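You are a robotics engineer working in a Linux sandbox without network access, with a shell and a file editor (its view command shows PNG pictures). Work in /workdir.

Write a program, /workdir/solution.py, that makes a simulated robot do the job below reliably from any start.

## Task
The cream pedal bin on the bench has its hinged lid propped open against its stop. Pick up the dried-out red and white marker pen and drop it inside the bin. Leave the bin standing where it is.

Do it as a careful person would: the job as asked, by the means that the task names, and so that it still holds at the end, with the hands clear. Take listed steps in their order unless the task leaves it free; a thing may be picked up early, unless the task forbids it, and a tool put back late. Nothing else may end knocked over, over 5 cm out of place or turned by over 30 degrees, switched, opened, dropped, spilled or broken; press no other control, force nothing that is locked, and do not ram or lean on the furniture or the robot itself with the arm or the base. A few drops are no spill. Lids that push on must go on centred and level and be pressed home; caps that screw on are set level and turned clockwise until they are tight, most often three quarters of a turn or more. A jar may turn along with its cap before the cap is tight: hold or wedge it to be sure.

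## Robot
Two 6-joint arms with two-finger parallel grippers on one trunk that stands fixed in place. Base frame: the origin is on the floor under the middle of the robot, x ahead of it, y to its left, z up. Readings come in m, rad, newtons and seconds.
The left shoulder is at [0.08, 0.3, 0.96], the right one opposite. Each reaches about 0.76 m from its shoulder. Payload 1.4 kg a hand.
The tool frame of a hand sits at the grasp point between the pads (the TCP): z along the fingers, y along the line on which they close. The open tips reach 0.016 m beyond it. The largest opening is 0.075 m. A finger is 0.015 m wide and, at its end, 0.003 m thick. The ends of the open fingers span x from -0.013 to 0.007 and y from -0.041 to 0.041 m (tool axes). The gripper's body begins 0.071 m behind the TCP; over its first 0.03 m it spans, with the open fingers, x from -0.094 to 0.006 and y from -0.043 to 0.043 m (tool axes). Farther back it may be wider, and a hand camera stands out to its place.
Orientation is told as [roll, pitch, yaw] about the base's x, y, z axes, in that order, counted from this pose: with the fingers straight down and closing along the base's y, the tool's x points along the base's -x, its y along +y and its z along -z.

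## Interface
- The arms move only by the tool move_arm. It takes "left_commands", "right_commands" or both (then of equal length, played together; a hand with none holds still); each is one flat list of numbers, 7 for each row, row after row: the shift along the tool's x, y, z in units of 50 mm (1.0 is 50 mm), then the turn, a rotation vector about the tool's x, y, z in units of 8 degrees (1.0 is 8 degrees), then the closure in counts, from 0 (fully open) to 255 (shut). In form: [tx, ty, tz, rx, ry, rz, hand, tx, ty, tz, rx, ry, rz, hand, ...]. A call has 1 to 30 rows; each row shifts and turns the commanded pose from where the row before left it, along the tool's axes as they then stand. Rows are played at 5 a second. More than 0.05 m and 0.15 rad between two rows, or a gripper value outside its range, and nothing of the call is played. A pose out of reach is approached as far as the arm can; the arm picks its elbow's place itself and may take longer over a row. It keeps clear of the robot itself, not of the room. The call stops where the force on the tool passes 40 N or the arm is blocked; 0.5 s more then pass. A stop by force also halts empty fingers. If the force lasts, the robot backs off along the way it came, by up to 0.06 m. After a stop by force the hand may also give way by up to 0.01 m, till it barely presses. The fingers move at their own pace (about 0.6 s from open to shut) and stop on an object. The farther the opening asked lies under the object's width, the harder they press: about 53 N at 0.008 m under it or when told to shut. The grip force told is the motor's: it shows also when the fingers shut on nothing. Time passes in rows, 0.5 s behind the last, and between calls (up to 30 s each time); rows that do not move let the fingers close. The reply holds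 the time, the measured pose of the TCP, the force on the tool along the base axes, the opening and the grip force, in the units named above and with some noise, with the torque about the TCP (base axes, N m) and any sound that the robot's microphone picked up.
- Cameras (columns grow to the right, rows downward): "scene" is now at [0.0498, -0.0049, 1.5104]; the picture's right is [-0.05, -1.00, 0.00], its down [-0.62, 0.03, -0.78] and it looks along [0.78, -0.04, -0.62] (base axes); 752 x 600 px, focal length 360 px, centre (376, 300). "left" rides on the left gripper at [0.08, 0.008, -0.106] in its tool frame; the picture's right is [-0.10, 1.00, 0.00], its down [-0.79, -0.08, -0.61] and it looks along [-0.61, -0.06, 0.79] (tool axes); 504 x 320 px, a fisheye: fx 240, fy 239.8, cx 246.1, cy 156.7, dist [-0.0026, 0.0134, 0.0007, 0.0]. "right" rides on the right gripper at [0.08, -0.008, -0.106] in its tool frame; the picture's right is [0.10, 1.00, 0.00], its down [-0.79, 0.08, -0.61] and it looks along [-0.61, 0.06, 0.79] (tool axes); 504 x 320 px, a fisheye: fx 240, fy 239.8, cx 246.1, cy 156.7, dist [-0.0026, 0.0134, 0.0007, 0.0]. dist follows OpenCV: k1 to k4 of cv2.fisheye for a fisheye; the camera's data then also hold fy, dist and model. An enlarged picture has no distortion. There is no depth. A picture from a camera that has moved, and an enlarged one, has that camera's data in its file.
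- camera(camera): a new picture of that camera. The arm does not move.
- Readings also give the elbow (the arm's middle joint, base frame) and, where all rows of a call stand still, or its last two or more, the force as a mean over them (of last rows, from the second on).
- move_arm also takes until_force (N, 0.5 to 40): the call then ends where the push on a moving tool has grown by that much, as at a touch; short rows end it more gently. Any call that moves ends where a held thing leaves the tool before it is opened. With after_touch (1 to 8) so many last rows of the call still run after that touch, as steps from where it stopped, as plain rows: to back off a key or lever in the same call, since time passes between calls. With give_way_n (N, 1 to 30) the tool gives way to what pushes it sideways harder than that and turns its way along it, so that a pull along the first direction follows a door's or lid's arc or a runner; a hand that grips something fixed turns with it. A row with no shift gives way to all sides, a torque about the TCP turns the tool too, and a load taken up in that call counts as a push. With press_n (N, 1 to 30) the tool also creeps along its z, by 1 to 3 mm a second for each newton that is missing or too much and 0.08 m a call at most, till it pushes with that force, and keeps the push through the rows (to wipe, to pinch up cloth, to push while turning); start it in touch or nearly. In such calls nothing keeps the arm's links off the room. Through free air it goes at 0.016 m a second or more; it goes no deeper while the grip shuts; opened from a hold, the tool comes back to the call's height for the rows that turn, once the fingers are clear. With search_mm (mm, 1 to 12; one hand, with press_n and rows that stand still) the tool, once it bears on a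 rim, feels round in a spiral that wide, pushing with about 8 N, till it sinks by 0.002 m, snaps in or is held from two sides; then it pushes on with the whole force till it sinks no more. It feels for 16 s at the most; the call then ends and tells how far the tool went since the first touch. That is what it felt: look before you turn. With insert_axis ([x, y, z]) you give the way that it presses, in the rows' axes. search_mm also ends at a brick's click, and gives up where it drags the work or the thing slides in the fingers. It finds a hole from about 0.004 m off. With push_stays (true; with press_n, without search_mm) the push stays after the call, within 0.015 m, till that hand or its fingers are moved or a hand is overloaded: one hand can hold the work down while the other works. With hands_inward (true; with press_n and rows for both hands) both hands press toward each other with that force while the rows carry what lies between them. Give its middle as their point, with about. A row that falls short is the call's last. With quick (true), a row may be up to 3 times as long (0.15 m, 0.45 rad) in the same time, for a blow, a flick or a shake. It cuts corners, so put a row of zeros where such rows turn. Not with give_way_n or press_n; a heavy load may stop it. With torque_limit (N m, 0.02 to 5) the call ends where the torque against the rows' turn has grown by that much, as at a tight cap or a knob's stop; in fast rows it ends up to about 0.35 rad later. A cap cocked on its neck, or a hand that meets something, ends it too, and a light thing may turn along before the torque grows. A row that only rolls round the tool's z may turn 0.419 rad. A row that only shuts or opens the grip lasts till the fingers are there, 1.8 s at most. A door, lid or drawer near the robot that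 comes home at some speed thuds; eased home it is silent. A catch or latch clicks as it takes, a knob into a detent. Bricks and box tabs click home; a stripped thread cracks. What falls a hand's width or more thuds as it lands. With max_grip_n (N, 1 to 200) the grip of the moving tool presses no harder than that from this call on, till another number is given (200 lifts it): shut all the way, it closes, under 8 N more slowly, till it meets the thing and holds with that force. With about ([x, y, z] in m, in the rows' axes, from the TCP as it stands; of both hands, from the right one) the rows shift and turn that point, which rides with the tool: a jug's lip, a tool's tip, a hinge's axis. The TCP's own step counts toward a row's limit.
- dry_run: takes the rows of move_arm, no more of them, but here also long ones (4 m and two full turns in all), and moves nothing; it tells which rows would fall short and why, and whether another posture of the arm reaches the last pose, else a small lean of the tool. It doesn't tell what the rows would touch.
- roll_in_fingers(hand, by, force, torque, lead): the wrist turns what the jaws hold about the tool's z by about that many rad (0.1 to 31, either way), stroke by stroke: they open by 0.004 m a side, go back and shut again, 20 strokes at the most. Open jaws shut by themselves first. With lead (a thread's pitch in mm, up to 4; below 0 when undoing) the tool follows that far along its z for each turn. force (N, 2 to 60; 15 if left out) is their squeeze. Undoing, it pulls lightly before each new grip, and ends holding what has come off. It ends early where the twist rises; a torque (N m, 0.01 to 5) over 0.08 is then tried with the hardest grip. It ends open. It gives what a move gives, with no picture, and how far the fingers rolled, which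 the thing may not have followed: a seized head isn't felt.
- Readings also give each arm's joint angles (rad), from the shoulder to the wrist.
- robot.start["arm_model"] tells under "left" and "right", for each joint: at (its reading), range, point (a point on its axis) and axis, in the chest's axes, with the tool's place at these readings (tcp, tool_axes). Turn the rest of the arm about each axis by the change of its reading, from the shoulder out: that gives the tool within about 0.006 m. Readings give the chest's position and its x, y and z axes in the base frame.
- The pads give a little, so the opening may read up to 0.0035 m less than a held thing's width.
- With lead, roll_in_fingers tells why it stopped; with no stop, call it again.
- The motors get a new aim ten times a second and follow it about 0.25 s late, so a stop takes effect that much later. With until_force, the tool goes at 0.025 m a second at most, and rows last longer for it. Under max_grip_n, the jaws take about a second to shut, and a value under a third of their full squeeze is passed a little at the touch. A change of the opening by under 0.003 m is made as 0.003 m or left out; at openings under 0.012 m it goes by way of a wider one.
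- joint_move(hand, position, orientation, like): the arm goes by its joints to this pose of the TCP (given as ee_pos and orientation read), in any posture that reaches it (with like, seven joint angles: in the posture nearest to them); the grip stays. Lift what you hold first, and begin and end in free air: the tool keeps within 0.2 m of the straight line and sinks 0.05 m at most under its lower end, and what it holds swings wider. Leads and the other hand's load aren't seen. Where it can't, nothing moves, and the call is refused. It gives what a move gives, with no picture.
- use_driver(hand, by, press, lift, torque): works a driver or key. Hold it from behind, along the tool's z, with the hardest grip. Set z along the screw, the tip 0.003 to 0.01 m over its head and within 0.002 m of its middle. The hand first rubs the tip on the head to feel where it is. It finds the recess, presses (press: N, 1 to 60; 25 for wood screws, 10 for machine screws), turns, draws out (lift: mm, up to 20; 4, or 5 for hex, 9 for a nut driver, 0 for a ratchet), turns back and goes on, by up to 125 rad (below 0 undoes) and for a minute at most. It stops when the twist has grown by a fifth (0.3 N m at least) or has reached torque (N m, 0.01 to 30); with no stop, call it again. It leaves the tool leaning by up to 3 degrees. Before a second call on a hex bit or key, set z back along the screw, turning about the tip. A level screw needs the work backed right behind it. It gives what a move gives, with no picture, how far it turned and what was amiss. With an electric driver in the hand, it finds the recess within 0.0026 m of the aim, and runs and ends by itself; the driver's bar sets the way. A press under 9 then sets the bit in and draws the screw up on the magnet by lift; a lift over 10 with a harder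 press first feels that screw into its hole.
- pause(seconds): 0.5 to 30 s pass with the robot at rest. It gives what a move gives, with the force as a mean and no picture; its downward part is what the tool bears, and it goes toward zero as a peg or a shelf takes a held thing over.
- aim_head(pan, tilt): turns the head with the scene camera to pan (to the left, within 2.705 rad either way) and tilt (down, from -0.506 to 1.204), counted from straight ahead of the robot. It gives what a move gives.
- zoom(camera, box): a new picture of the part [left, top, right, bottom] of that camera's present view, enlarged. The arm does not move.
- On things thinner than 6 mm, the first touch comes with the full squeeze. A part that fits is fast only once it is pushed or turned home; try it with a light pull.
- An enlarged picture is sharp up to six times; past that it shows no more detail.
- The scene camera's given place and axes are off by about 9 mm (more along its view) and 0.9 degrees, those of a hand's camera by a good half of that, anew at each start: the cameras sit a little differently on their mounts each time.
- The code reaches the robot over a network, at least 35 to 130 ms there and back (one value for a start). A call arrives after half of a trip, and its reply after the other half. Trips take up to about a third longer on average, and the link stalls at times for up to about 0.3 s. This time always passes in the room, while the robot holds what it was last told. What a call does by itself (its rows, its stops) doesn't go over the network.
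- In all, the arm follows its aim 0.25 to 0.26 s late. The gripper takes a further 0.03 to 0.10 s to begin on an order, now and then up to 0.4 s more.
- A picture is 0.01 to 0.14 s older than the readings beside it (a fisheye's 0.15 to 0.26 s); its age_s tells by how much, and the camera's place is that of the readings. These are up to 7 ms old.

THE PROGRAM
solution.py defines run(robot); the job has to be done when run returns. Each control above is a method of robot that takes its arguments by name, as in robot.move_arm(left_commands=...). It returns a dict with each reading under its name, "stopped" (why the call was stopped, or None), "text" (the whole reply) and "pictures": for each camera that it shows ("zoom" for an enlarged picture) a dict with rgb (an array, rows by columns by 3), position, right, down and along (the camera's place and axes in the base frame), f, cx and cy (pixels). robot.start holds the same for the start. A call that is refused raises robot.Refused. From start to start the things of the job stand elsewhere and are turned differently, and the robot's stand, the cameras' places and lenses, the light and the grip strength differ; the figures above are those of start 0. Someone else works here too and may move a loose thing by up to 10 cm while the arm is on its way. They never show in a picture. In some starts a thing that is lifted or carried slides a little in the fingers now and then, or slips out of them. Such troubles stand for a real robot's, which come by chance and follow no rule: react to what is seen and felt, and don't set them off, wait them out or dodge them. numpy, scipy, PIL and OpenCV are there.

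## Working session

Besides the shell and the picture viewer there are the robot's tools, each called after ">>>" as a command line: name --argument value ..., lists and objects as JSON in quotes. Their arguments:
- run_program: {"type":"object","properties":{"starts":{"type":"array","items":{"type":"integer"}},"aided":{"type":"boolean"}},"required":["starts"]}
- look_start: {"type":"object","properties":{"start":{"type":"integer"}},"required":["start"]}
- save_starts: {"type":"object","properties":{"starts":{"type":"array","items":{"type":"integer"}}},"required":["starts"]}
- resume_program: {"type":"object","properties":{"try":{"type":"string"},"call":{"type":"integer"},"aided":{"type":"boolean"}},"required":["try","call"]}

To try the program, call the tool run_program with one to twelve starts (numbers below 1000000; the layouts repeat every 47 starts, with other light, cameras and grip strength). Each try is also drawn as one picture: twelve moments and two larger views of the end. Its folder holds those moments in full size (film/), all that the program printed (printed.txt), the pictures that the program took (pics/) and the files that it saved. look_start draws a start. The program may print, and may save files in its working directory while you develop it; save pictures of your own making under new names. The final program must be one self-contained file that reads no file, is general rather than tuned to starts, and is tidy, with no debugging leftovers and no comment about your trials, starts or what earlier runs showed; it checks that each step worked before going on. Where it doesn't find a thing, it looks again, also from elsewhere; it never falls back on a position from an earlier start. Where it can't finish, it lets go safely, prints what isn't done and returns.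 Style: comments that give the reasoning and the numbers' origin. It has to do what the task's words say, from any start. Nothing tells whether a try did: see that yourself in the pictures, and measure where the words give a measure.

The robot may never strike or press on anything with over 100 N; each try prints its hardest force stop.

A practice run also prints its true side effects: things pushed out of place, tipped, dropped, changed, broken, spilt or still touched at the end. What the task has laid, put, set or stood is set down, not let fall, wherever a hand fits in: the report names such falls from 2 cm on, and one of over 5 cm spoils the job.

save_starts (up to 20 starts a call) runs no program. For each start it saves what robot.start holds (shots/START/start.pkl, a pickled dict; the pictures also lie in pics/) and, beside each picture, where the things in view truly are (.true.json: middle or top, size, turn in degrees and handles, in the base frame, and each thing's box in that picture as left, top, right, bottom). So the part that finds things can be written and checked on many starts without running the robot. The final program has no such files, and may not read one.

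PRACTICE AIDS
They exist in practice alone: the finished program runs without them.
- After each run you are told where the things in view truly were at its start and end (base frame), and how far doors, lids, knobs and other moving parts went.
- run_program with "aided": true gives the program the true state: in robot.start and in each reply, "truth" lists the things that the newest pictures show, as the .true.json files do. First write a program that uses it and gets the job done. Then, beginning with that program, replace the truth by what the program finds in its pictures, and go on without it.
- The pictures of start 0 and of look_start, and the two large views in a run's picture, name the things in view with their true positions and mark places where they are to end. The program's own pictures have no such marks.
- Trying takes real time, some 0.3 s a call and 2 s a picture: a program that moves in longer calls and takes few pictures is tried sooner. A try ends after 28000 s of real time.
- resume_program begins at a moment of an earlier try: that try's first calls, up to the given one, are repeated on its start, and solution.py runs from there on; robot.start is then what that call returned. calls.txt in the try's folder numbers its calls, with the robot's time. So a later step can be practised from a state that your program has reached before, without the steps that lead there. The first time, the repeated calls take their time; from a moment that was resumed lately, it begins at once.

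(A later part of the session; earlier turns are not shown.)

```bash
cd /workdir && wc -l dev/src.py && cat dev/build.sh && sed -n 1,330p dev/src.py
```

```text
1021 dev/src.py
# build.sh            : debug build;  build.sh 'python code' : debug build with a fault plan;  build.sh clean : final
cd /workdir
if [ "$1" = clean ]; then grep -v 'DBG' dev/src.py > solution.py
else cat dev/src.py dev/dbg.py > solution.py; [ -n "$1" ] && printf '%s\n' "$1" >> solution.py; fi
python -m py_compile solution.py
"""Pick up the red and white marker pen and drop it into the open pedal bin.

The scene camera finds the bin, the pen and whatever else stands on the bench. The arm on the pen's side hovers over
the pen and measures it anew with the hand camera, since the readings of these soft arms are some degrees off. It
feels for the bench and grips. The bin is tall and nearly at arm's length, so the hand comes over it level, with the
pen upright; from there it measures the rim and lets go low over the mouth. Whatever goes wrong raises Setback: the
arm withdraws, and the job is taken up again from a fresh look.

Lengths are in metres and angles in radians, in the base frame unless said otherwise. A pen is a pair of its middle
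and its axis, a unit vector toward the cap; "held" is such a pair in the tool frame. Bodies that must keep clear of
things are modelled as balls, rows of [x, y, z, radius].
"""
import copy
import itertools

import cv2
import numpy as np
from scipy import ndimage
from scipy.optimize import least_squares
from scipy.spatial.transform import Rotation

UP = np.array([0.0, 0.0, 1.0])

# Measured sizes of the bench, the pen and the bin. Where they stand is always taken from the pictures.
BENCH_Z = 0.86
PEN_HALF, PEN_RADIUS = 0.0675, 0.009
RED_LENGTHS = np.array([0.047, 0.009])  # the cap, and the plug at the other end of the white barrel
PEN_Z = BENCH_Z + PEN_RADIUS
RIM_Z, BIN_RADIUS, MOUTH_RADIUS = BENCH_Z + 0.35, 0.125, 0.114
# The bin has a black band round its rim and one round its foot; these are the heights where they meet the cream.
BAND_RADIUS, RIM_BAND_Z, FOOT_BAND_Z = 0.123, BENCH_Z + 0.343, BENCH_Z + 0.036

# From the robot's description: the largest opening, the fingertips beyond the TCP, the camera in the tool frame.
MAX_OPENING, TIP = 0.075, 0.016
HAND_CAMERA = np.array([0.08, 0, -0.106])
OPENING = 0.052  # leaves 17 mm on either side of the pen, and keeps the hand slim among other things
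NARROW_OPENING = 0.036  # leaves 9 mm, twice the hand's usual error; for a pen that lies close beside something
HOVER = 0.075  # back along the fingers from the grasp; from there the hand camera has the whole pen in view
CLOSE = 0.035  # for the last look: the fingertips are still clear of the pen
OFF_BENCH = 0.02  # from a grasp, whose aim is some 0.01 under the bench, to where the fingertips are free of it


class Setback(Exception):
    """A step did not work; the job is taken up again from a fresh look."""


def turn(axes, *angles):
    """Matrices of turns about the named moving axes; the angles may be arrays."""
    return Rotation.from_euler(axes, np.stack(np.broadcast_arrays(*angles), -1)).as_matrix()


def heading(angle):
    """Level unit vectors at these angles from the base's x."""
    return np.stack([np.cos(angle), np.sin(angle), np.zeros_like(angle)], -1)


def bearing(v):
    return np.arctan2(v[..., 1], v[..., 0])


def norm(v):
    return np.linalg.norm(v, axis=-1)


def grid(*values):
    """All combinations of the values, as one flat array for each."""
    return [a.ravel() for a in np.meshgrid(*values, indexing="ij")]


def chain(a, b, radius, count):
    """A row of balls from a to b, which may be arrays of points."""
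    return np.insert(np.linspace(a, b, count, axis=-2), 3, radius, axis=-1)


# ---------------------------------------------------------------- pictures

class View:
    """A picture with its camera's geometry."""

    def __init__(self, picture):
        # The brighter half of every picture is mostly grey bench, wall and floor. Scaling that to 1 in each channel
        # takes out brightness and colour cast, so all levels below are relative to this grey.
        rgb = picture["rgb"].astype(np.float32) + 1
        grey = rgb.mean(2)
        self.rgb = rgb / np.median(rgb[grey > np.percentile(grey, 55)], axis=0)
        self.grey = self.rgb.mean(2)
        self.origin = np.array(picture["position"], float)
        self.axes = np.column_stack([picture["right"], picture["down"], picture["along"]])
        self.focal = np.array([picture["f"], picture.get("fy", picture["f"])])
        self.centre = np.array([picture["cx"], picture["cy"]])
        self.dist = picture["dist"] if picture.get("model") == "fisheye" else None

    def _stretch(self, angle):
        return 1 + sum(k * angle ** (2 * i + 2) for i, k in enumerate(self.dist))

    def project(self, points):
        local = (points - self.origin) @ self.axes
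        side = np.maximum(norm(local[..., :2]), 1e-9)
        if self.dist is None:
            scale = 1 / np.maximum(local[..., 2], 1e-3)
        else:
            angle = np.arctan2(side, local[..., 2])
            scale = angle * self._stretch(angle) / side
        return local[..., :2] * scale[..., None] * self.focal + self.centre

    def rays(self, pixels):
        xy = (np.asarray(pixels, float) - self.centre) / self.focal
        side = np.maximum(norm(xy), 1e-9)[..., None]
        angle = np.arctan(side)
        if self.dist is not None:
            for _ in range(6):
                angle = side / self._stretch(angle)
        return np.concatenate([xy / side * np.sin(angle), np.cos(angle)], -1) @ self.axes.T

    def on_level(self, pixels, z):
        """Where the pixels' rays come down to the height z."""
        rays = self.rays(pixels)
        return self.origin + rays * ((z - self.origin[2]) / np.minimum(rays[..., 2:], -1e-3))

    def sample(self, image, points, outside=0.0):
        """The image's values where these points show."""
        pixels = self.project(points)
        return ndimage.map_coordinates(image, [pixels[..., 1], pixels[..., 0]], order=1, cval=outside)

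    def nudged(self, error, pivot=None):
        """This view with its camera raised by error[0] and tilted about the base's x and y by error[1:]."""
        pivot = self.origin if pivot is None else pivot
        tilt = Rotation.from_rotvec([*error[1:], 0]).as_matrix()
        other = copy.copy(self)
        other.origin = pivot + tilt @ (self.origin - pivot) + error[0] * UP
        other.axes = tilt @ self.axes
        return other


def reddish(rgb):
    """Red above about equal green and blue, which tells it from wood, cardboard and orange."""
    r, g, b = rgb.transpose(2, 0, 1)
    return np.abs(g - b) < 0.35 * (r - g)


def red_mask(view):
    """Clearly red pixels: by ratio in shadow, by difference where gloss or blur adds white."""
    r, g, _ = view.rgb.transpose(2, 0, 1)
    return reddish(view.rgb) & ((r > 1.6 * g) | (r - g > 0.28)) & (r > 0.25)


def red_ends(view, ends):
    """For a pen with cap and plug at these two points: its axis, how far from its middle the two red patches seem to
    lie, and their areas in pixels. An end that faces the camera shows its disc; one that faces away is partly hidden.
    """
    axis = (ends[0] - ends[1]) / norm(ends[0] - ends[1])
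    sights = ends - view.origin
    away = (sights @ axis) / norm(sights) * [1, -1]
    sideways = np.sqrt(1 - away ** 2)
    areas = PEN_RADIUS * (2 * RED_LENGTHS * sideways + np.pi * PEN_RADIUS * np.maximum(-away, 0))
    reaches = PEN_HALF - RED_LENGTHS / 2 + np.pi / 4 * PEN_RADIUS * np.maximum(away, 0) / sideways
    return axis, reaches, areas * (view.focal[0] / norm(sights)) ** 2


def find_pen(view, slack, bare):
    """The pixels of cap and plug, or None: two red patches of the right sizes, as far apart as the pen is long (give
    or take the share slack), with white between them, and with at least the share bare of one side bare bench.
    """
    red = np.float32(red_mask(view))
    white = view.rgb.min(2)
    _, _, stats, middles = cv2.connectedComponentsWithStats(np.uint8(red))
    patches = [k for k in range(1, len(stats)) if stats[k, cv2.CC_STAT_AREA] >= 3]
    places = view.on_level(middles, PEN_Z)
    best, best_cost = None, 1.0
    for pair in map(list, itertools.permutations(patches, 2)):
        cap, plug = ends = places[pair]
        if not PEN_HALF < norm(cap - plug) < 2.7 * PEN_HALF:
            continue
        axis, reaches, areas = red_ends(view, ends)
        stretch = abs(norm(cap - plug) / reaches.sum() - 1)
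        # The plug is only a few pixels from afar, so its area may be off by a larger factor than the cap's.
        odd = np.abs(np.log(stats[pair, cv2.CC_STAT_AREA] / areas)) / np.log([2.5, 6])
        if stretch > slack or odd.max() > 1:
            continue
        line = np.linspace(plug, cap, 21)
        sides = line + np.outer([-0.028, 0.028], np.cross(UP, axis))[:, None]  # beyond the pen and its shadow
        ground = view.sample(white, sides)
        barrel = np.mean(view.sample(white, line[4:13]) > max(0.7 * np.percentile(ground, 60), 0.3))
        cost = stretch + 0.4 * odd.sum() + (1 - barrel) + 3 * np.mean(view.sample(red, sides))
        if barrel > 0.55 and np.mean(ground > 0.75, axis=1).max() >= bare and cost < best_cost:
            best, best_cost = middles[pair], cost
    DBG.cost = best_cost
    return best


def pen_pose(view, pixels):
    ends = view.on_level(pixels, PEN_Z)
    axis, reaches, _ = red_ends(view, ends)
    return ends.mean(0) - axis * (reaches[0] - reaches[1]) / 2, axis


def pen_from_scene(view):
    """The pen, or None. Packages have red and white print too, but no bare bench beside it."""
    pixels = find_pen(view, slack=0.2, bare=0.75)
    return None if pixels is None else pen_pose(view, pixels)


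def pen_from_hand(view, tcp):
    """The pen as it lies relative to the hand, or None. Fingers and their shadow may cover the bench beside it."""
    pixels = find_pen(view, slack=0.35, bare=0)
    if pixels is None:
        return None

    # The pen's known length shows how the hand is off its reading. Each term is scaled by its likely size: the
    # hand is some millimetres off in height, and tilted about the TCP by some degrees.
    def misfit(error):
        corrected = view.nudged(error, tcp)
        ends = corrected.on_level(pixels, PEN_Z)
        too_long = norm(ends[0] - ends[1]) - red_ends(corrected, ends)[1].sum()
        return np.r_[too_long / 0.002, error[0] / 0.006, error[1:] / 0.05]

    return pen_pose(view.nudged(least_squares(misfit, np.zeros(3), x_scale=0.01).x, tcp), pixels)


def pen_from_end(view, expected):
    """The pen from one red end alone, or None, for when the barrel or a finger hides the other. That is the cap,
    unless the plug's disc faces the camera. The largest circle in the end's outline is its nearest part, and the
    circle's size gives the distance. The axis stays as expected.
    """
    middle, axis = expected
    reach = np.clip((view.origin - middle) @ axis, PEN_HALF - RED_LENGTHS[0] + PEN_RADIUS, PEN_HALF - PEN_RADIUS)
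    sight = middle - PEN_HALF * axis - view.origin
    if sight @ axis > 0.5 * norm(sight):
        reach = RED_LENGTHS[1] / 2 - PEN_HALF
    radii = ndimage.distance_transform_edt(ndimage.binary_fill_holes(red_mask(view)))
    rows, columns = np.nonzero((radii > 5) & (radii == ndimage.maximum_filter(radii, 21)))
    if not len(rows):
        return None
    distances = PEN_RADIUS * view.focal[0] / radii[rows, columns]
    middles = view.origin + view.rays(np.c_[columns, rows]) * distances[:, None] - reach * axis
    DBG.note('  by end')
    return np.r_[middles[norm(middles - middle).argmin(), :2], PEN_Z], axis


def pen_in_fingers(view, tcp, axes, held):
    """How the pen is held now, as it may slide along itself, or None if hardly any of it sticks out on the camera's
    side. That end is red whichever end it is, so the outline is followed as far as it stays red.
    """
    middle, axis = held
    down = axis * np.sign(axis[0])
    face = np.cross(down, [0, 1, 0])
    red = cv2.morphologyEx(np.float32(red_mask(view)), cv2.MORPH_OPEN, np.ones((3, 3)))
    slides = np.arange(-0.03, 0.06, 0.001)
    edge = middle + (PEN_HALF + slides[:, None]) * down + 0.8 * PEN_RADIUS * face
    across = np.outer([-0.004, 0, 0.004], [0, 1, 0])[:, None]
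    covered = view.sample(red, tcp + (edge + across) @ axes.T).max(0) > 0.5
    return None if covered.sum() < 5 else (middle + slides[covered].max() * down, axis)


def rim_from_hand(view, expected):
    """Where the bin's axis is relative to the hand, with the rim's height over RIM_Z as its z, or None.

    The camera hangs under the level hand, just below the rim, and sees it as the widest dark band. The band's ends
    are tangents to a circle of known radius, so the angle between them gives the distance.
    """
    bearings = bearing(expected - view.origin) + np.radians(np.arange(-65, 65, 0.25))
    slopes = np.arange(-0.15, 0.6, 0.005)
    rays = heading(bearings)[:, None] + slopes[:, None] * UP
    grey = view.sample(view.grey, view.origin + rays, outside=np.nan)
    grey[rays @ view.axes[:, 2] < np.cos(np.radians(60)) * norm(rays)] = np.nan  # the fisheye's black corners
    # The slopes end under the fingers. Where that cuts off the band's middle, an added row joins its halves.
    dark = ndimage.binary_opening(grey < 0.38 * np.nanmedian(grey), np.ones((5, 5)))
    if not dark.any():
        return None
    regions = ndimage.label(np.pad(dark, ((0, 0), (0, 1)), constant_values=True))[0][:, :-1]
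    band = max((regions == k for k in np.unique(regions[dark])), key=lambda region: region.any(1).sum())
    columns = np.flatnonzero(band.any(1))
    if len(columns) < 100 or columns[0] < 18 or columns[-1] >= len(bearings) - 18:
        return None
    # Gloss lightens the band's last degrees, so its ends are where the level rises most steeply.
    ends = []
    for column, outward in ((columns[0], -1), (columns[-1], 1)):
        row, across = round(np.flatnonzero(band[column]).mean()), column + outward * np.arange(18)
        levels = grey[across, max(row - 3, 0):row + 4].mean(1)
        if np.isnan(levels).any():
            return None  # the picture ends there, not the band
        ends.append((bearings[across[np.gradient(levels).argmax()]], slopes[row]))
    (right, slope_right), (left, slope_left) = ends
    half = (left - right) / 2
    middle = view.origin + BIN_RADIUS / np.sin(half) * heading((left + right) / 2)
    middle[2] += BIN_RADIUS / np.tan(half) * (slope_left + slope_right) / 2 - (RIM_BAND_Z + RIM_Z) / 2
    return middle


def find_mouth(view):
    """The bin's axis roughly, or None: seen from above at the rim's height, a dark disc with a light wall before it."""
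    step = 0.005
    xs, ys = np.arange(0.2, 1.1, step), np.arange(-0.8, 0.8, step)
    top = view.sample(view.grey, np.stack(np.broadcast_arrays(xs[:, None], ys, RIM_Z), -1), outside=0.5)
    k = np.arange(-44, 45) * step
    radius = np.hypot(k[:, None], k)
    mouth = radius < MOUTH_RADIUS - 0.006
    wall = (np.hypot(k[:, None] + 0.055, k) < 0.11) & (radius > BIN_RADIUS + 0.025)
    score = (cv2.filter2D(np.float32(top < 0.35), -1, mouth / mouth.sum())
             * cv2.filter2D(np.float32(top > 0.65), -1, wall / wall.sum()))
    i, j = np.unravel_index(score.argmax(), score.shape)
    return np.array([xs[i], ys[j], 0]) if score[i, j] > 0.78 else None


def band_edge(view, middle, z, way, span):
    """Pixels where the bin's cream front turns black, sought up (way 1) or down (-1) within span of the height z."""
    around = bearing(view.origin - middle) + np.radians(np.linspace(-72, 72, 49))
    heights = z + way * np.arange(-span, span, 0.001)
    points = middle + BAND_RADIUS * heading(around)[:, None] + heights[:, None] * UP
    edge = []
    for levels, pixels in zip(view.sample(view.grey, points), view.project(points)):
        cream = np.median(levels[:8])
        halfway = 0.62 * cream  # the bands show at about a quarter of the cream's level
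        k = np.argmax(levels < halfway)
        if k > 0 and cream > 0.5 and levels.min() < 0.5 * cream:
            part = (levels[k - 1] - halfway) / (levels[k - 1] - levels[k])
            edge.append(pixels[k - 1] + part * (pixels[k] - pixels[k - 1]))
    return np.reshape(edge, (-1, 2))


def find_bin(view):
    """The bin's axis and the camera's error (for View.nudged), or None. The two bands are circles of known size, one
    over the other, so they also tell part of how the camera sits on its mount (some 9 mm and 0.9 degrees in all).
    """
    middle = find_mouth(view)
    if middle is None:
        return None

    def misfit(x):
        off = [norm(view.nudged(x[2:]).on_level(edge, z)[:, :2] - x[:2]) - BAND_RADIUS for edge, z in edges]
```

```bash
cd /workdir && sed -n 330,690p dev/src.py
```

```text
        off = [norm(view.nudged(x[2:]).on_level(edge, z)[:, :2] - x[:2]) - BAND_RADIUS for edge, z in edges]
        return np.r_[np.concatenate(off) / 0.002, x[2] / 0.007, x[3:] / 0.009]

    x = np.r_[middle[:2], np.zeros(3)]
    for span in (0.045, 0.02):
        edges = [(band_edge(view.nudged(x[2:]), np.r_[x[:2], 0], z, way, span), z)
                 for z, way in ((RIM_BAND_Z, 1), (FOOT_BAND_Z, -1))]
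        x = least_squares(misfit, x, loss="cauchy", x_scale=0.01).x
    if np.sum(np.abs(misfit(x)[:-3]) < 1) < 45:  # about half of the 98 points sought must fit
        return None
    return np.r_[x[:2], 0], x[2:]


# ---------------------------------------------------------------- obstacles

class Room:
    """What the arm has to keep clear of: the bin with its lid and pedal, and the other things on the bench.

    There is no depth, so a cell counts as filled where it and all cells under it show as something other than bench.
    That errs on the safe side, behind things.
    """

    CELL = 0.01
    CORNER = np.array([0.2, -0.8, BENCH_Z + 0.005])
    SHAPE = (85, 160, 40)

    def __init__(self, view, bin_middle, pen, doubt=0.0):
        self.bin = bin_middle
        self.offset = np.zeros(3)  # where the hand camera sees things, less where the scene camera does

        # A strip beside the bin gives the bench's colour, and its front edge where the dark underside begins.
        # The top's front face shows as 0.025 more of bench.
        back = np.arange(0, 0.4, 0.005)
        beside = bin_middle + np.stack(np.broadcast_arrays(-back[:, None], np.arange(0.15, 0.45, 0.01), BENCH_Z), -1)
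        strip = np.stack([view.sample(view.rgb[..., c], beside) for c in range(3)], -1)
        bench = np.median(strip[:12], axis=(0, 1))
        self.edge = bin_middle[0] - back[np.argmax(np.median(strip.mean(2), axis=1) < 0.6 * bench.mean())] + 0.025

        # Things are coloured, darker than a shadow, or have edges. The pen itself and its shadow are no obstacle;
        # doubt is how far from the given place they may show.
        colour = cv2.GaussianBlur(view.rgb / np.float32(bench), (0, 0), 1.0)
        high, low = colour.max(2), colour.min(2)
        contrast = cv2.morphologyEx(colour.mean(2), cv2.MORPH_GRADIENT, np.ones((3, 3)))
        thing = np.uint8((low < 0.72 * high) | (high < 0.45) | (contrast > 0.15))
        if pen is not None:
            ends = view.project(pen[0] + np.outer([-PEN_HALF, PEN_HALF], pen[1])).round().astype(int)
            width = int(2 * (0.016 + doubt) * view.focal[0] / norm(pen[0] - view.origin)) + 4
            own = cv2.line(np.zeros_like(thing), tuple(ends[0]), tuple(ends[1]), 1, width) > 0
            thing[own & (reddish(colour) | (low > 0.72 * high))] = 0
        # Small bench-coloured islands are white labels on things.
        thing = cv2.morphologyEx(thing, cv2.MORPH_CLOSE, np.ones((7, 7)))
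        _, regions, stats, _ = cv2.connectedComponentsWithStats(1 - thing, connectivity=4)
        thing |= stats[regions, cv2.CC_STAT_AREA] < (0.15 * view.focal[0]) ** 2

        # Apart from the bin, whose shape is known, nothing in reach is taller than the 0.24 of a cracker box.
        cells = self.CORNER + self.CELL * np.moveaxis(np.indices(self.SHAPE), 0, -1)
        solid = np.logical_and.accumulate(view.sample(np.float32(thing), cells) > 0.3, axis=2)
        solid &= (cells[..., 0] > self.edge + 0.015) & (cells[..., 2] < BENCH_Z + 0.24)
        solid &= norm(cells[..., :2] - bin_middle[:2]) > BIN_RADIUS + 0.015
        self.distance = (ndimage.distance_transform_edt(~solid) - 0.5) * self.CELL

    def shifted(self, offset):
        other = copy.copy(self)
        other.offset = offset
        return other

    def clearance(self, balls, hollow=False):
        """The smallest gap between each set of balls and anything; if hollow, they may dip into the bin's mouth."""
        points, radii = balls[..., :3] - self.offset, balls[..., 3]
        index = np.moveaxis((points - self.CORNER) / self.CELL, -1, 0)
        things = ndimage.map_coordinates(self.distance, index, order=1, mode="nearest")
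        x, y, z = np.moveaxis(points - self.bin, -1, 0)
        out, over = np.hypot(x, y) - BIN_RADIUS, z - RIM_Z
        if hollow:
            out = np.maximum(out, MOUTH_RADIUS - np.hypot(x, y))
        body = np.hypot(np.maximum(out, 0), np.maximum(over, 0)) + np.minimum(np.maximum(out, over), 0)
        # The lid stands up behind the mouth and the pedal juts out in front; their boxes allow for a turned bin.
        lid = norm(np.maximum(np.stack([0.1 - x, np.abs(y) - 0.16, -over], -1), 0))
        pedal = norm(np.maximum(np.stack([np.abs(x + 0.15) - 0.03, np.abs(y) - 0.07, z - BENCH_Z - 0.045], -1), 0))
        return (np.min([things, body, lid, pedal], 0) - radii).min(-1)


# ---------------------------------------------------------------- the arm

def hand_balls(opening):
    """The hand in the tool frame, from the robot's description and its looks: on either side a finger's two edges
    and the slide and housing behind it; then the motor, the camera's bracket and the camera.
    """
    half = opening / 2
    side = np.vstack([
        chain((0.004, half + 0.001, 0.013), (0.002, half + 0.018, -0.062), 0.004, 6),
        chain((-0.010, half + 0.001, 0.013), (-0.082, half + 0.018, -0.062), 0.004, 7),
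        chain((-0.002, half + 0.014, -0.066), (-0.08, half + 0.014, -0.066), 0.01, 5),
        chain((-0.003, 0.034, -0.082), (-0.085, 0.034, -0.082), 0.012, 5)])
    return np.vstack([side, side * [1, -1, 1, 1],
                      [[-0.085, 0, -0.09, 0.018]],
                      chain((-0.044, 0, -0.105), (-0.044, 0, -0.18), 0.033, 4),
                      chain((0.0, 0, -0.137), (0.06, 0, -0.124), 0.009, 4),
                      [[0.089, 0, -0.118, 0.021]]])


def pen_balls(middle, axis):
    """One pen, or an array of them."""
    reach = (PEN_HALF - 0.006) * axis
    return chain(middle - reach, middle + reach, PEN_RADIUS + 0.001, 7)


def loaded_balls(held, opening=2 * PEN_RADIUS):
    """The hand with the pen in it."""
    return np.vstack([hand_balls(opening), pen_balls(*held)])


class Arm:
    """One arm. Its ways are planned as postures q = [azimuth, shoulder, elbow, wrist pitch, yaw, roll], so that every
    row is in reach. Rows count from the commanded pose, which the readings trail, so that pose is kept in aim.
    """

    # Link lengths and joint ranges of robot.start["arm_model"]; the ranges are cut short of their stops and of the
    # straight elbow.
    SHOULDER, UPPER, FORE, WRIST = 0.02, 0.264, np.array([-0.06, 0, 0.245]), 0.074
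    TO_TCP = np.array([0.044, 0, 0.1663])
    LOW = np.array([-1.6, -0.6, 0.38, -1.48, -1.45, -2.0])
    HIGH = np.array([1.6, 2.0, 2.9, 1.48, 1.45, 2.0])

    def __init__(self, robot, side):
        self.robot, self.side = robot, side
        self.outward = 1 if side == "left" else -1
        self.base = np.array([0.06, 0.3 * self.outward, 0.96])
        self.opening = MAX_OPENING
        self.reply = robot.start
        self.aim = self.pose()
        self.adrift = False

    def forward(self, q):
        """The TCP, the tool's axes, and balls for the forearm and the wrist."""
        azimuth, shoulder, elbow, pitch, yaw, roll = np.moveaxis(q, -1, 0)
        at_elbow = self.base + self.SHOULDER * heading(azimuth) + self.UPPER * turn("ZY", azimuth, shoulder)[..., 2]
        at_wrist = at_elbow + turn("ZY", azimuth, shoulder + elbow) @ self.FORE
        link = turn("ZY", azimuth, shoulder + elbow + pitch)
        at_hand = at_wrist + self.WRIST * link[..., 2]
        axes = link @ turn("XZ", yaw, roll)
        links = [(at_wrist + (at_elbow - at_wrist) * part, 0.045) for part in (0, 0.25, 0.5, 0.75)]
        links += [(at_hand - out * link[..., 0], 0.04) for out in (0.04, 0.07)]
        links += [(at_wrist - 0.05 * link[..., 0], 0.04)]
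        balls = np.stack([np.concatenate([p, np.full_like(p[..., :1], r)], -1) for p, r in links], -2)
        return at_hand + axes @ self.TO_TCP, axes, balls

    def inverse(self, tcp, axes):
        """The posture with the elbow up. A pose that is too far gives a straight elbow, which allows() rejects."""
        hand = tcp - axes @ self.TO_TCP - self.base
        azimuth = bearing(hand)
        lean, yaw, roll = Rotation.from_matrix(turn("ZY", -azimuth, 0) @ axes).as_euler("YXZ").T
        lean = (lean + np.pi / 2) % (2 * np.pi) - np.pi / 2
        out = norm(hand[..., :2]) - self.SHOULDER - self.WRIST * np.sin(lean)
        up = hand[..., 2] - self.WRIST * np.cos(lean)
        fore = norm(self.FORE)
        cosine = (out ** 2 + up ** 2 - self.UPPER ** 2 - fore ** 2) / (2 * self.UPPER * fore)
        bend = np.arccos(np.clip(cosine, -1, 1))
        shoulder = np.arctan2(out, up) - np.arctan2(fore * np.sin(bend), self.UPPER + fore * np.cos(bend))
        elbow = bend - np.arctan2(self.FORE[0], self.FORE[2])
        return np.stack([azimuth, shoulder, elbow, lean - shoulder - elbow, yaw, roll], -1)

    def allows(self, q):
        return np.all((q > self.LOW) & (q < self.HIGH), -1)

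    def balls(self, q, in_tool):
        """The balls of the links, and those given in the tool frame, at these postures."""
        tcp, axes, links = self.forward(q)
        points = tcp[..., None, :] + in_tool[:, :3] @ np.swapaxes(axes, -1, -2)
        radii = np.broadcast_to(in_tool[:, 3:], points.shape[:-1] + (1,))
        return np.concatenate([np.concatenate([points, radii], -1), links], -2)

    def read(self, name):
        return np.array(self.reply[f"{self.side}_{name}"])

    def pose(self):
        """The TCP and the tool's axes as read; the orientation counts from axes along -x, y and -z."""
        return self.read("ee_pos"), Rotation.from_euler("xyz", self.read("orientation")).as_matrix() * [-1, 1, -1]

    def holds_pen(self):
        """The pads give, so the pen's 16 to 20 mm may read up to 3.5 mm less."""
        return self.opening == 0 and 0.011 < self.read("grip_width") < 0.024

    def look(self):
        return View(self.robot.camera(camera=self.side)["pictures"][self.side])

    def play(self, poses, openings=None):
        """Go through the poses, one row each, in move_arm's units. A stop, by force or by a lost load, is a Setback."""
        rows = []
        for k, (tcp, axes) in enumerate(poses):
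            if openings is not None:
                self.opening = openings[k]
            before, frame = self.aim
            rows.append([*(frame.T @ (tcp - before) / 0.05),
                         *Rotation.from_matrix(frame.T @ axes).as_rotvec(degrees=True) / 8,
                         round(255 * (1 - self.opening / MAX_OPENING))])
            self.aim = tcp, axes
        for first in range(0, len(rows), 30):
            commands = [float(value) for row in rows[first:first + 30] for value in row]
            self.reply = self.robot.move_arm(**{f"{self.side}_commands": commands})
            DBG.move(self)
            if self.reply["stopped"]:
                self.aim, self.adrift = self.pose(), True
                raise Setback(f"the arm was stopped ({self.reply['stopped']})")

    def follow(self, waypoints, step=0.03):
        """Go straight in joint space through the postures, by at most step and 0.13 rad a row. Two still rows at
        the end outlast the arm's lag and the age of a hand camera's picture.
        """
        poses, here = [], self.inverse(*self.aim)
        for there in waypoints:
            tcp, axes, _ = self.forward(np.linspace(here, there, 21))
            turns = Rotation.from_matrix(np.swapaxes(axes[:-1], 1, 2) @ axes[1:]).magnitude()
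            count = int(np.ceil(20 * max(norm(np.diff(tcp, axis=0)).max() / step, turns.max() / 0.13, 0.01)))
            poses += zip(*self.forward(np.linspace(here, there, count + 1)[1:])[:2])
            here = there
        self.play(poses + [poses[-1]] * 2)

    def shift(self, by, step=0.02):
        tcp, axes = self.aim
        count = max(1, int(np.ceil(norm(by) / step)))
        self.play([(tcp + by * min(k / count, 1), axes) for k in range(1, count + 3)])

    def let_go(self, opening):
        """Open and wait: six rows cover the fingers' delay and way, and the pen's fall."""
        self.opening = opening
        self.play([self.aim] * 6)

    def realign(self):
        """After a stop the commanded pose is known only roughly. In free air, joint_move sets it outright."""
        if self.adrift:
            tcp, axes = self.aim
            orientation = Rotation.from_matrix(axes * [-1, 1, -1]).as_euler("xyz")
            DBG.note('  before realign', (self.pose()[0] - tcp) * 1e3)
            self.reply = self.robot.joint_move(hand=self.side, position=tcp.tolist(), orientation=orientation.tolist(),
                                               like=self.read("joint angles").tolist())
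            DBG.note('  realign', (self.pose()[0] - tcp) * 1e3, self.reply['stopped'])
            self.adrift = False


# ---------------------------------------------------------------- planning

def route(arm, room, goal, in_tool, carrying=False):
    """Postures that lead to the goal by one point between, found by an ever narrower random search. The way is short
    but tries to keep 0.045 clear of everything, which covers the errors of both the scene camera and the arm.
    """
    start = arm.inverse(*arm.aim)
    spread = np.array([0.2, 0.25, 0.35, 0.35, 0.2, 0.5])
    random = np.random.default_rng(0)
    parts = np.linspace(0, 1, 13)[1:, None, None]
    via = (start + goal) / 2
    for scale in (1, 0.5, 0.25):
        noise = (goal - start) * random.uniform(-0.5, 0.5, (150, 6)) + spread * random.normal(size=(150, 6))
        vias = np.clip(np.vstack([via, via + scale * noise]), arm.LOW, arm.HIGH)
        paths = np.concatenate([start + (vias - start) * parts, vias + (goal - vias) * parts]).reshape(-1, 6)
        balls = arm.balls(paths, in_tool)
        gap = np.minimum(room.clearance(balls), (balls[..., 2] - balls[..., 3]).min(-1) - BENCH_Z).reshape(24, -1)
        tcp = arm.forward(paths)[0].reshape(24, -1, 3)
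        cost = (0.05 * (norm(vias - start) + norm(goal - vias)) + 0.5 * norm(np.diff(tcp, axis=0)).sum(0)
                + 400 * np.sum(np.maximum(0.045 - gap, 0) ** 2, 0))
        if carrying:  # well over the bench, a pen that slips can be picked up again
            cost += 10 * np.mean(np.maximum(room.edge + 0.12 - tcp[..., 0], 0), 0)
        best = cost.argmin()
        via = vias[best]
    if gap[:, best].min() < 0.02: DBG.note('  route', 'gap', gap[:, best].min(), 'ends', gap[0, best], gap[-1, best])
    if gap[:, best].min() < min(0.005, gap[0, best], gap[-1, best]):
        raise Setback("there is no free way for the arm")
    return [via, goal]


def plan_grasp(arm, room, pen, by_end, tried, like=None):
    """The best grasp across the pen that is in reach and clear of things, or None; unlike the grasps tried and, when
    a grasp is only being corrected, like that posture.

    Candidates differ in which end the camera is at (flip), the place on the pen (along), the hand's tilt in the pen's
    upright plane (pitch) and out of it (lean), and how far the jaws must turn the pen as they shut (skew). The best
    is upright and square, 0.03 from the middle toward the camera: that end later hangs down, and a short one lets the
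    hand cross the rim low. A grasp by_end needs least room, but only serves to draw the pen into the open.
    """
    middle, axis = pen
    yaw = bearing(axis)
    if by_end:
        opening, places, skews = NARROW_OPENING, [-0.055, 0.055], [0]
    else:
        opening, places, skews = OPENING, [-0.03, -0.015, 0], np.arange(-40, 41, 10)
    flip, along, pitch, lean, skew = grid([0, np.pi], places, np.radians(np.arange(-50, 41, 5)),
                                          np.radians(np.arange(-36, 37, 3)), np.radians(skews))
    axes = turn("ZXY", yaw + flip + skew, lean, np.pi - pitch)
    grip = middle + along[:, None] * heading(yaw + flip)
    # The fingers reach past the pen's axis until a tip's lowest corner (3 mm thick, 10 mm off centre) is on the bench.
    depth = (PEN_RADIUS - (PEN_RADIUS + 0.003) * np.abs(axes[:, 2, 1]) - 0.01 * np.abs(axes[:, 2, 0])) / -axes[:, 2, 2]
    tcp = grip + (depth - TIP)[:, None] * axes[..., 2]
    # The hand looks from back along its fingers. Its camera sees only 0.08 to its own side of them, so before a grasp
    # at the other end it waits over the pen's middle, and somewhat higher.
    wait = tcp + np.maximum(along, 0)[:, None] * (axes @ [1.2, 0, -0.5])
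    q = arm.inverse(tcp, axes)
    q_close, q_hover = (arm.inverse(wait - back * axes[..., 2], axes) for back in (CLOSE, HOVER))

    # Each departure is scaled by how much of it is still harmless; a nearly straight elbow or a large roll costs too.
    cost = ((lean / 0.25) ** 2 + (pitch / 0.6) ** 2 + (skew / 0.25) ** 2 + (4 if by_end else (along / 0.03 + 1) ** 2)
            + 2 * np.maximum(0.75 - q[:, 2], 0) + 0.1 * q[:, 5] ** 2)
    cost = DBG.bias(cost, along, pitch, lean, skew, by_end)
    for before in tried:
        cost += 3 * (before["by_end"] == by_end) * np.maximum(1 - norm(q - before["q"]) / 0.4, 0)
    if like is not None:
        cost += 2 * norm(q - like)
    fit = np.flatnonzero(arm.allows(q) & arm.allows(q_hover))
    if not len(fit):
        return None
    fit = fit[np.argsort(cost[fit])[:8000]]

    # A gap of 0.04 is ample, and a brush of 0.005 is the last resort for a pen that lies against something. The hover
    # needs 0.01 more while only the scene camera has seen the place. The bench is known better than the things, so
    # behind the fingers the hand may come 0.01 nearer to it, but it must not touch it before the fingertips do.
    hand = hand_balls(OPENING)
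    balls = arm.balls(q[fit], hand_balls(opening))
    behind = np.r_[hand[:, 2] < -0.05, np.ones(balls.shape[1] - len(hand), bool)]
    over_bench = (balls[:, behind, 2] - balls[:, behind, 3]).min(1) - BENCH_Z
    gap = np.min([room.clearance(balls), room.clearance(arm.balls(q_close[fit], hand)),
                  room.clearance(arm.balls(q_hover[fit], hand)) - (0.01 if like is None else 0), over_bench + 0.01], 0)
    # Nor may the jaws turn the pen into something.
    lie = heading(yaw + flip + skew)[fit]
    turned = room.clearance(pen_balls(grip[fit] - along[fit, None] * lie, lie))
    usable = (gap > -0.005) & (over_bench > 0.005) & (turned > min(room.clearance(pen_balls(*pen)), 0) - 0.002)
    if not usable.any():
        return None
    cost = np.where(usable, cost[fit] + (np.maximum(0.04 - gap, 0) / 0.012) ** 2, np.inf)
    best = fit[cost.argmin()]
    DBG.grasp(arm, like, along[best], np.degrees([pitch[best], lean[best], skew[best]]), gap[cost.argmin()], cost.min())
    aligned = axes[best].T @ heading(yaw + skew[best])
    held = axes[best].T @ (grip[best] - tcp[best]) + along[best] * aligned * np.sign(aligned[0]), aligned
    return dict(q=q[best], close=q_close[best], hover=q_hover[best], tcp=tcp[best], axes=axes[best], held=held,
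                by_end=by_end, opening=opening, cost=cost.min())


def cheapest(*grasps):
    if not any(grasps):
        raise Setback("the hand cannot get at the pen")
    return min(filter(None, grasps), key=lambda grasp: grasp["cost"])


def plan_lift(arm, room, grasp):
    """Three postures: the pen just off the bench, up to 0.07 aside, and from there back along the fingers.

    The step aside should bring the pen's middle 0.09 inside the bench's edge, where it can be picked up again if it
    slips, and keep the elbow bent, as the friction of a nearly straight one can read as a stopping force. A pen held
    by its end is taken well clear of everything and left there, so the hand then goes back all the way.
    """
    tcp, axes = arm.aim
    ample, share = (0.08, 1) if grasp["by_end"] else (0.04, 0.75)
    back = share * (arm.forward(grasp["hover"])[0] - grasp["tcp"])
    angle, length = grid(np.radians(np.arange(0, 360, 15)), [0, 0.02, 0.035, 0.05, 0.07])
    aside = length[:, None] * heading(angle)
    way = [arm.inverse(tcp + part * aside + OFF_BENCH * UP, axes) for part in (0, 0.33, 0.67, 1)]
    way = np.array(way + [arm.inverse(tcp + aside + back, axes)])
    gaps = np.array([room.clearance(arm.balls(q, loaded_balls(grasp["held"]))) for q in way])
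    inside = (tcp + axes @ grasp["held"][0] + aside - room.offset)[:, 0] + min(back[0], 0) - room.edge
    cost = (np.mean((np.maximum(ample - gaps, 0) / 0.008) ** 2, 0) + (np.maximum(0.09 - inside, 0) / 0.015) ** 2
            + (np.maximum(0.7 - way[3:, :, 2].min(0), 0) / 0.08) ** 2 + (length / 0.06) ** 2)
    best = np.where(arm.allows(way[3:]).all(0) | (length == 0), cost, np.inf).argmin()
    DBG.note('  lift', aside[best, :2].round(3), 'gaps', gaps[:, best].round(3), 'inside', inside[[0, best]].round(3), 'elbow', way[3:, best, 2].round(2))
```

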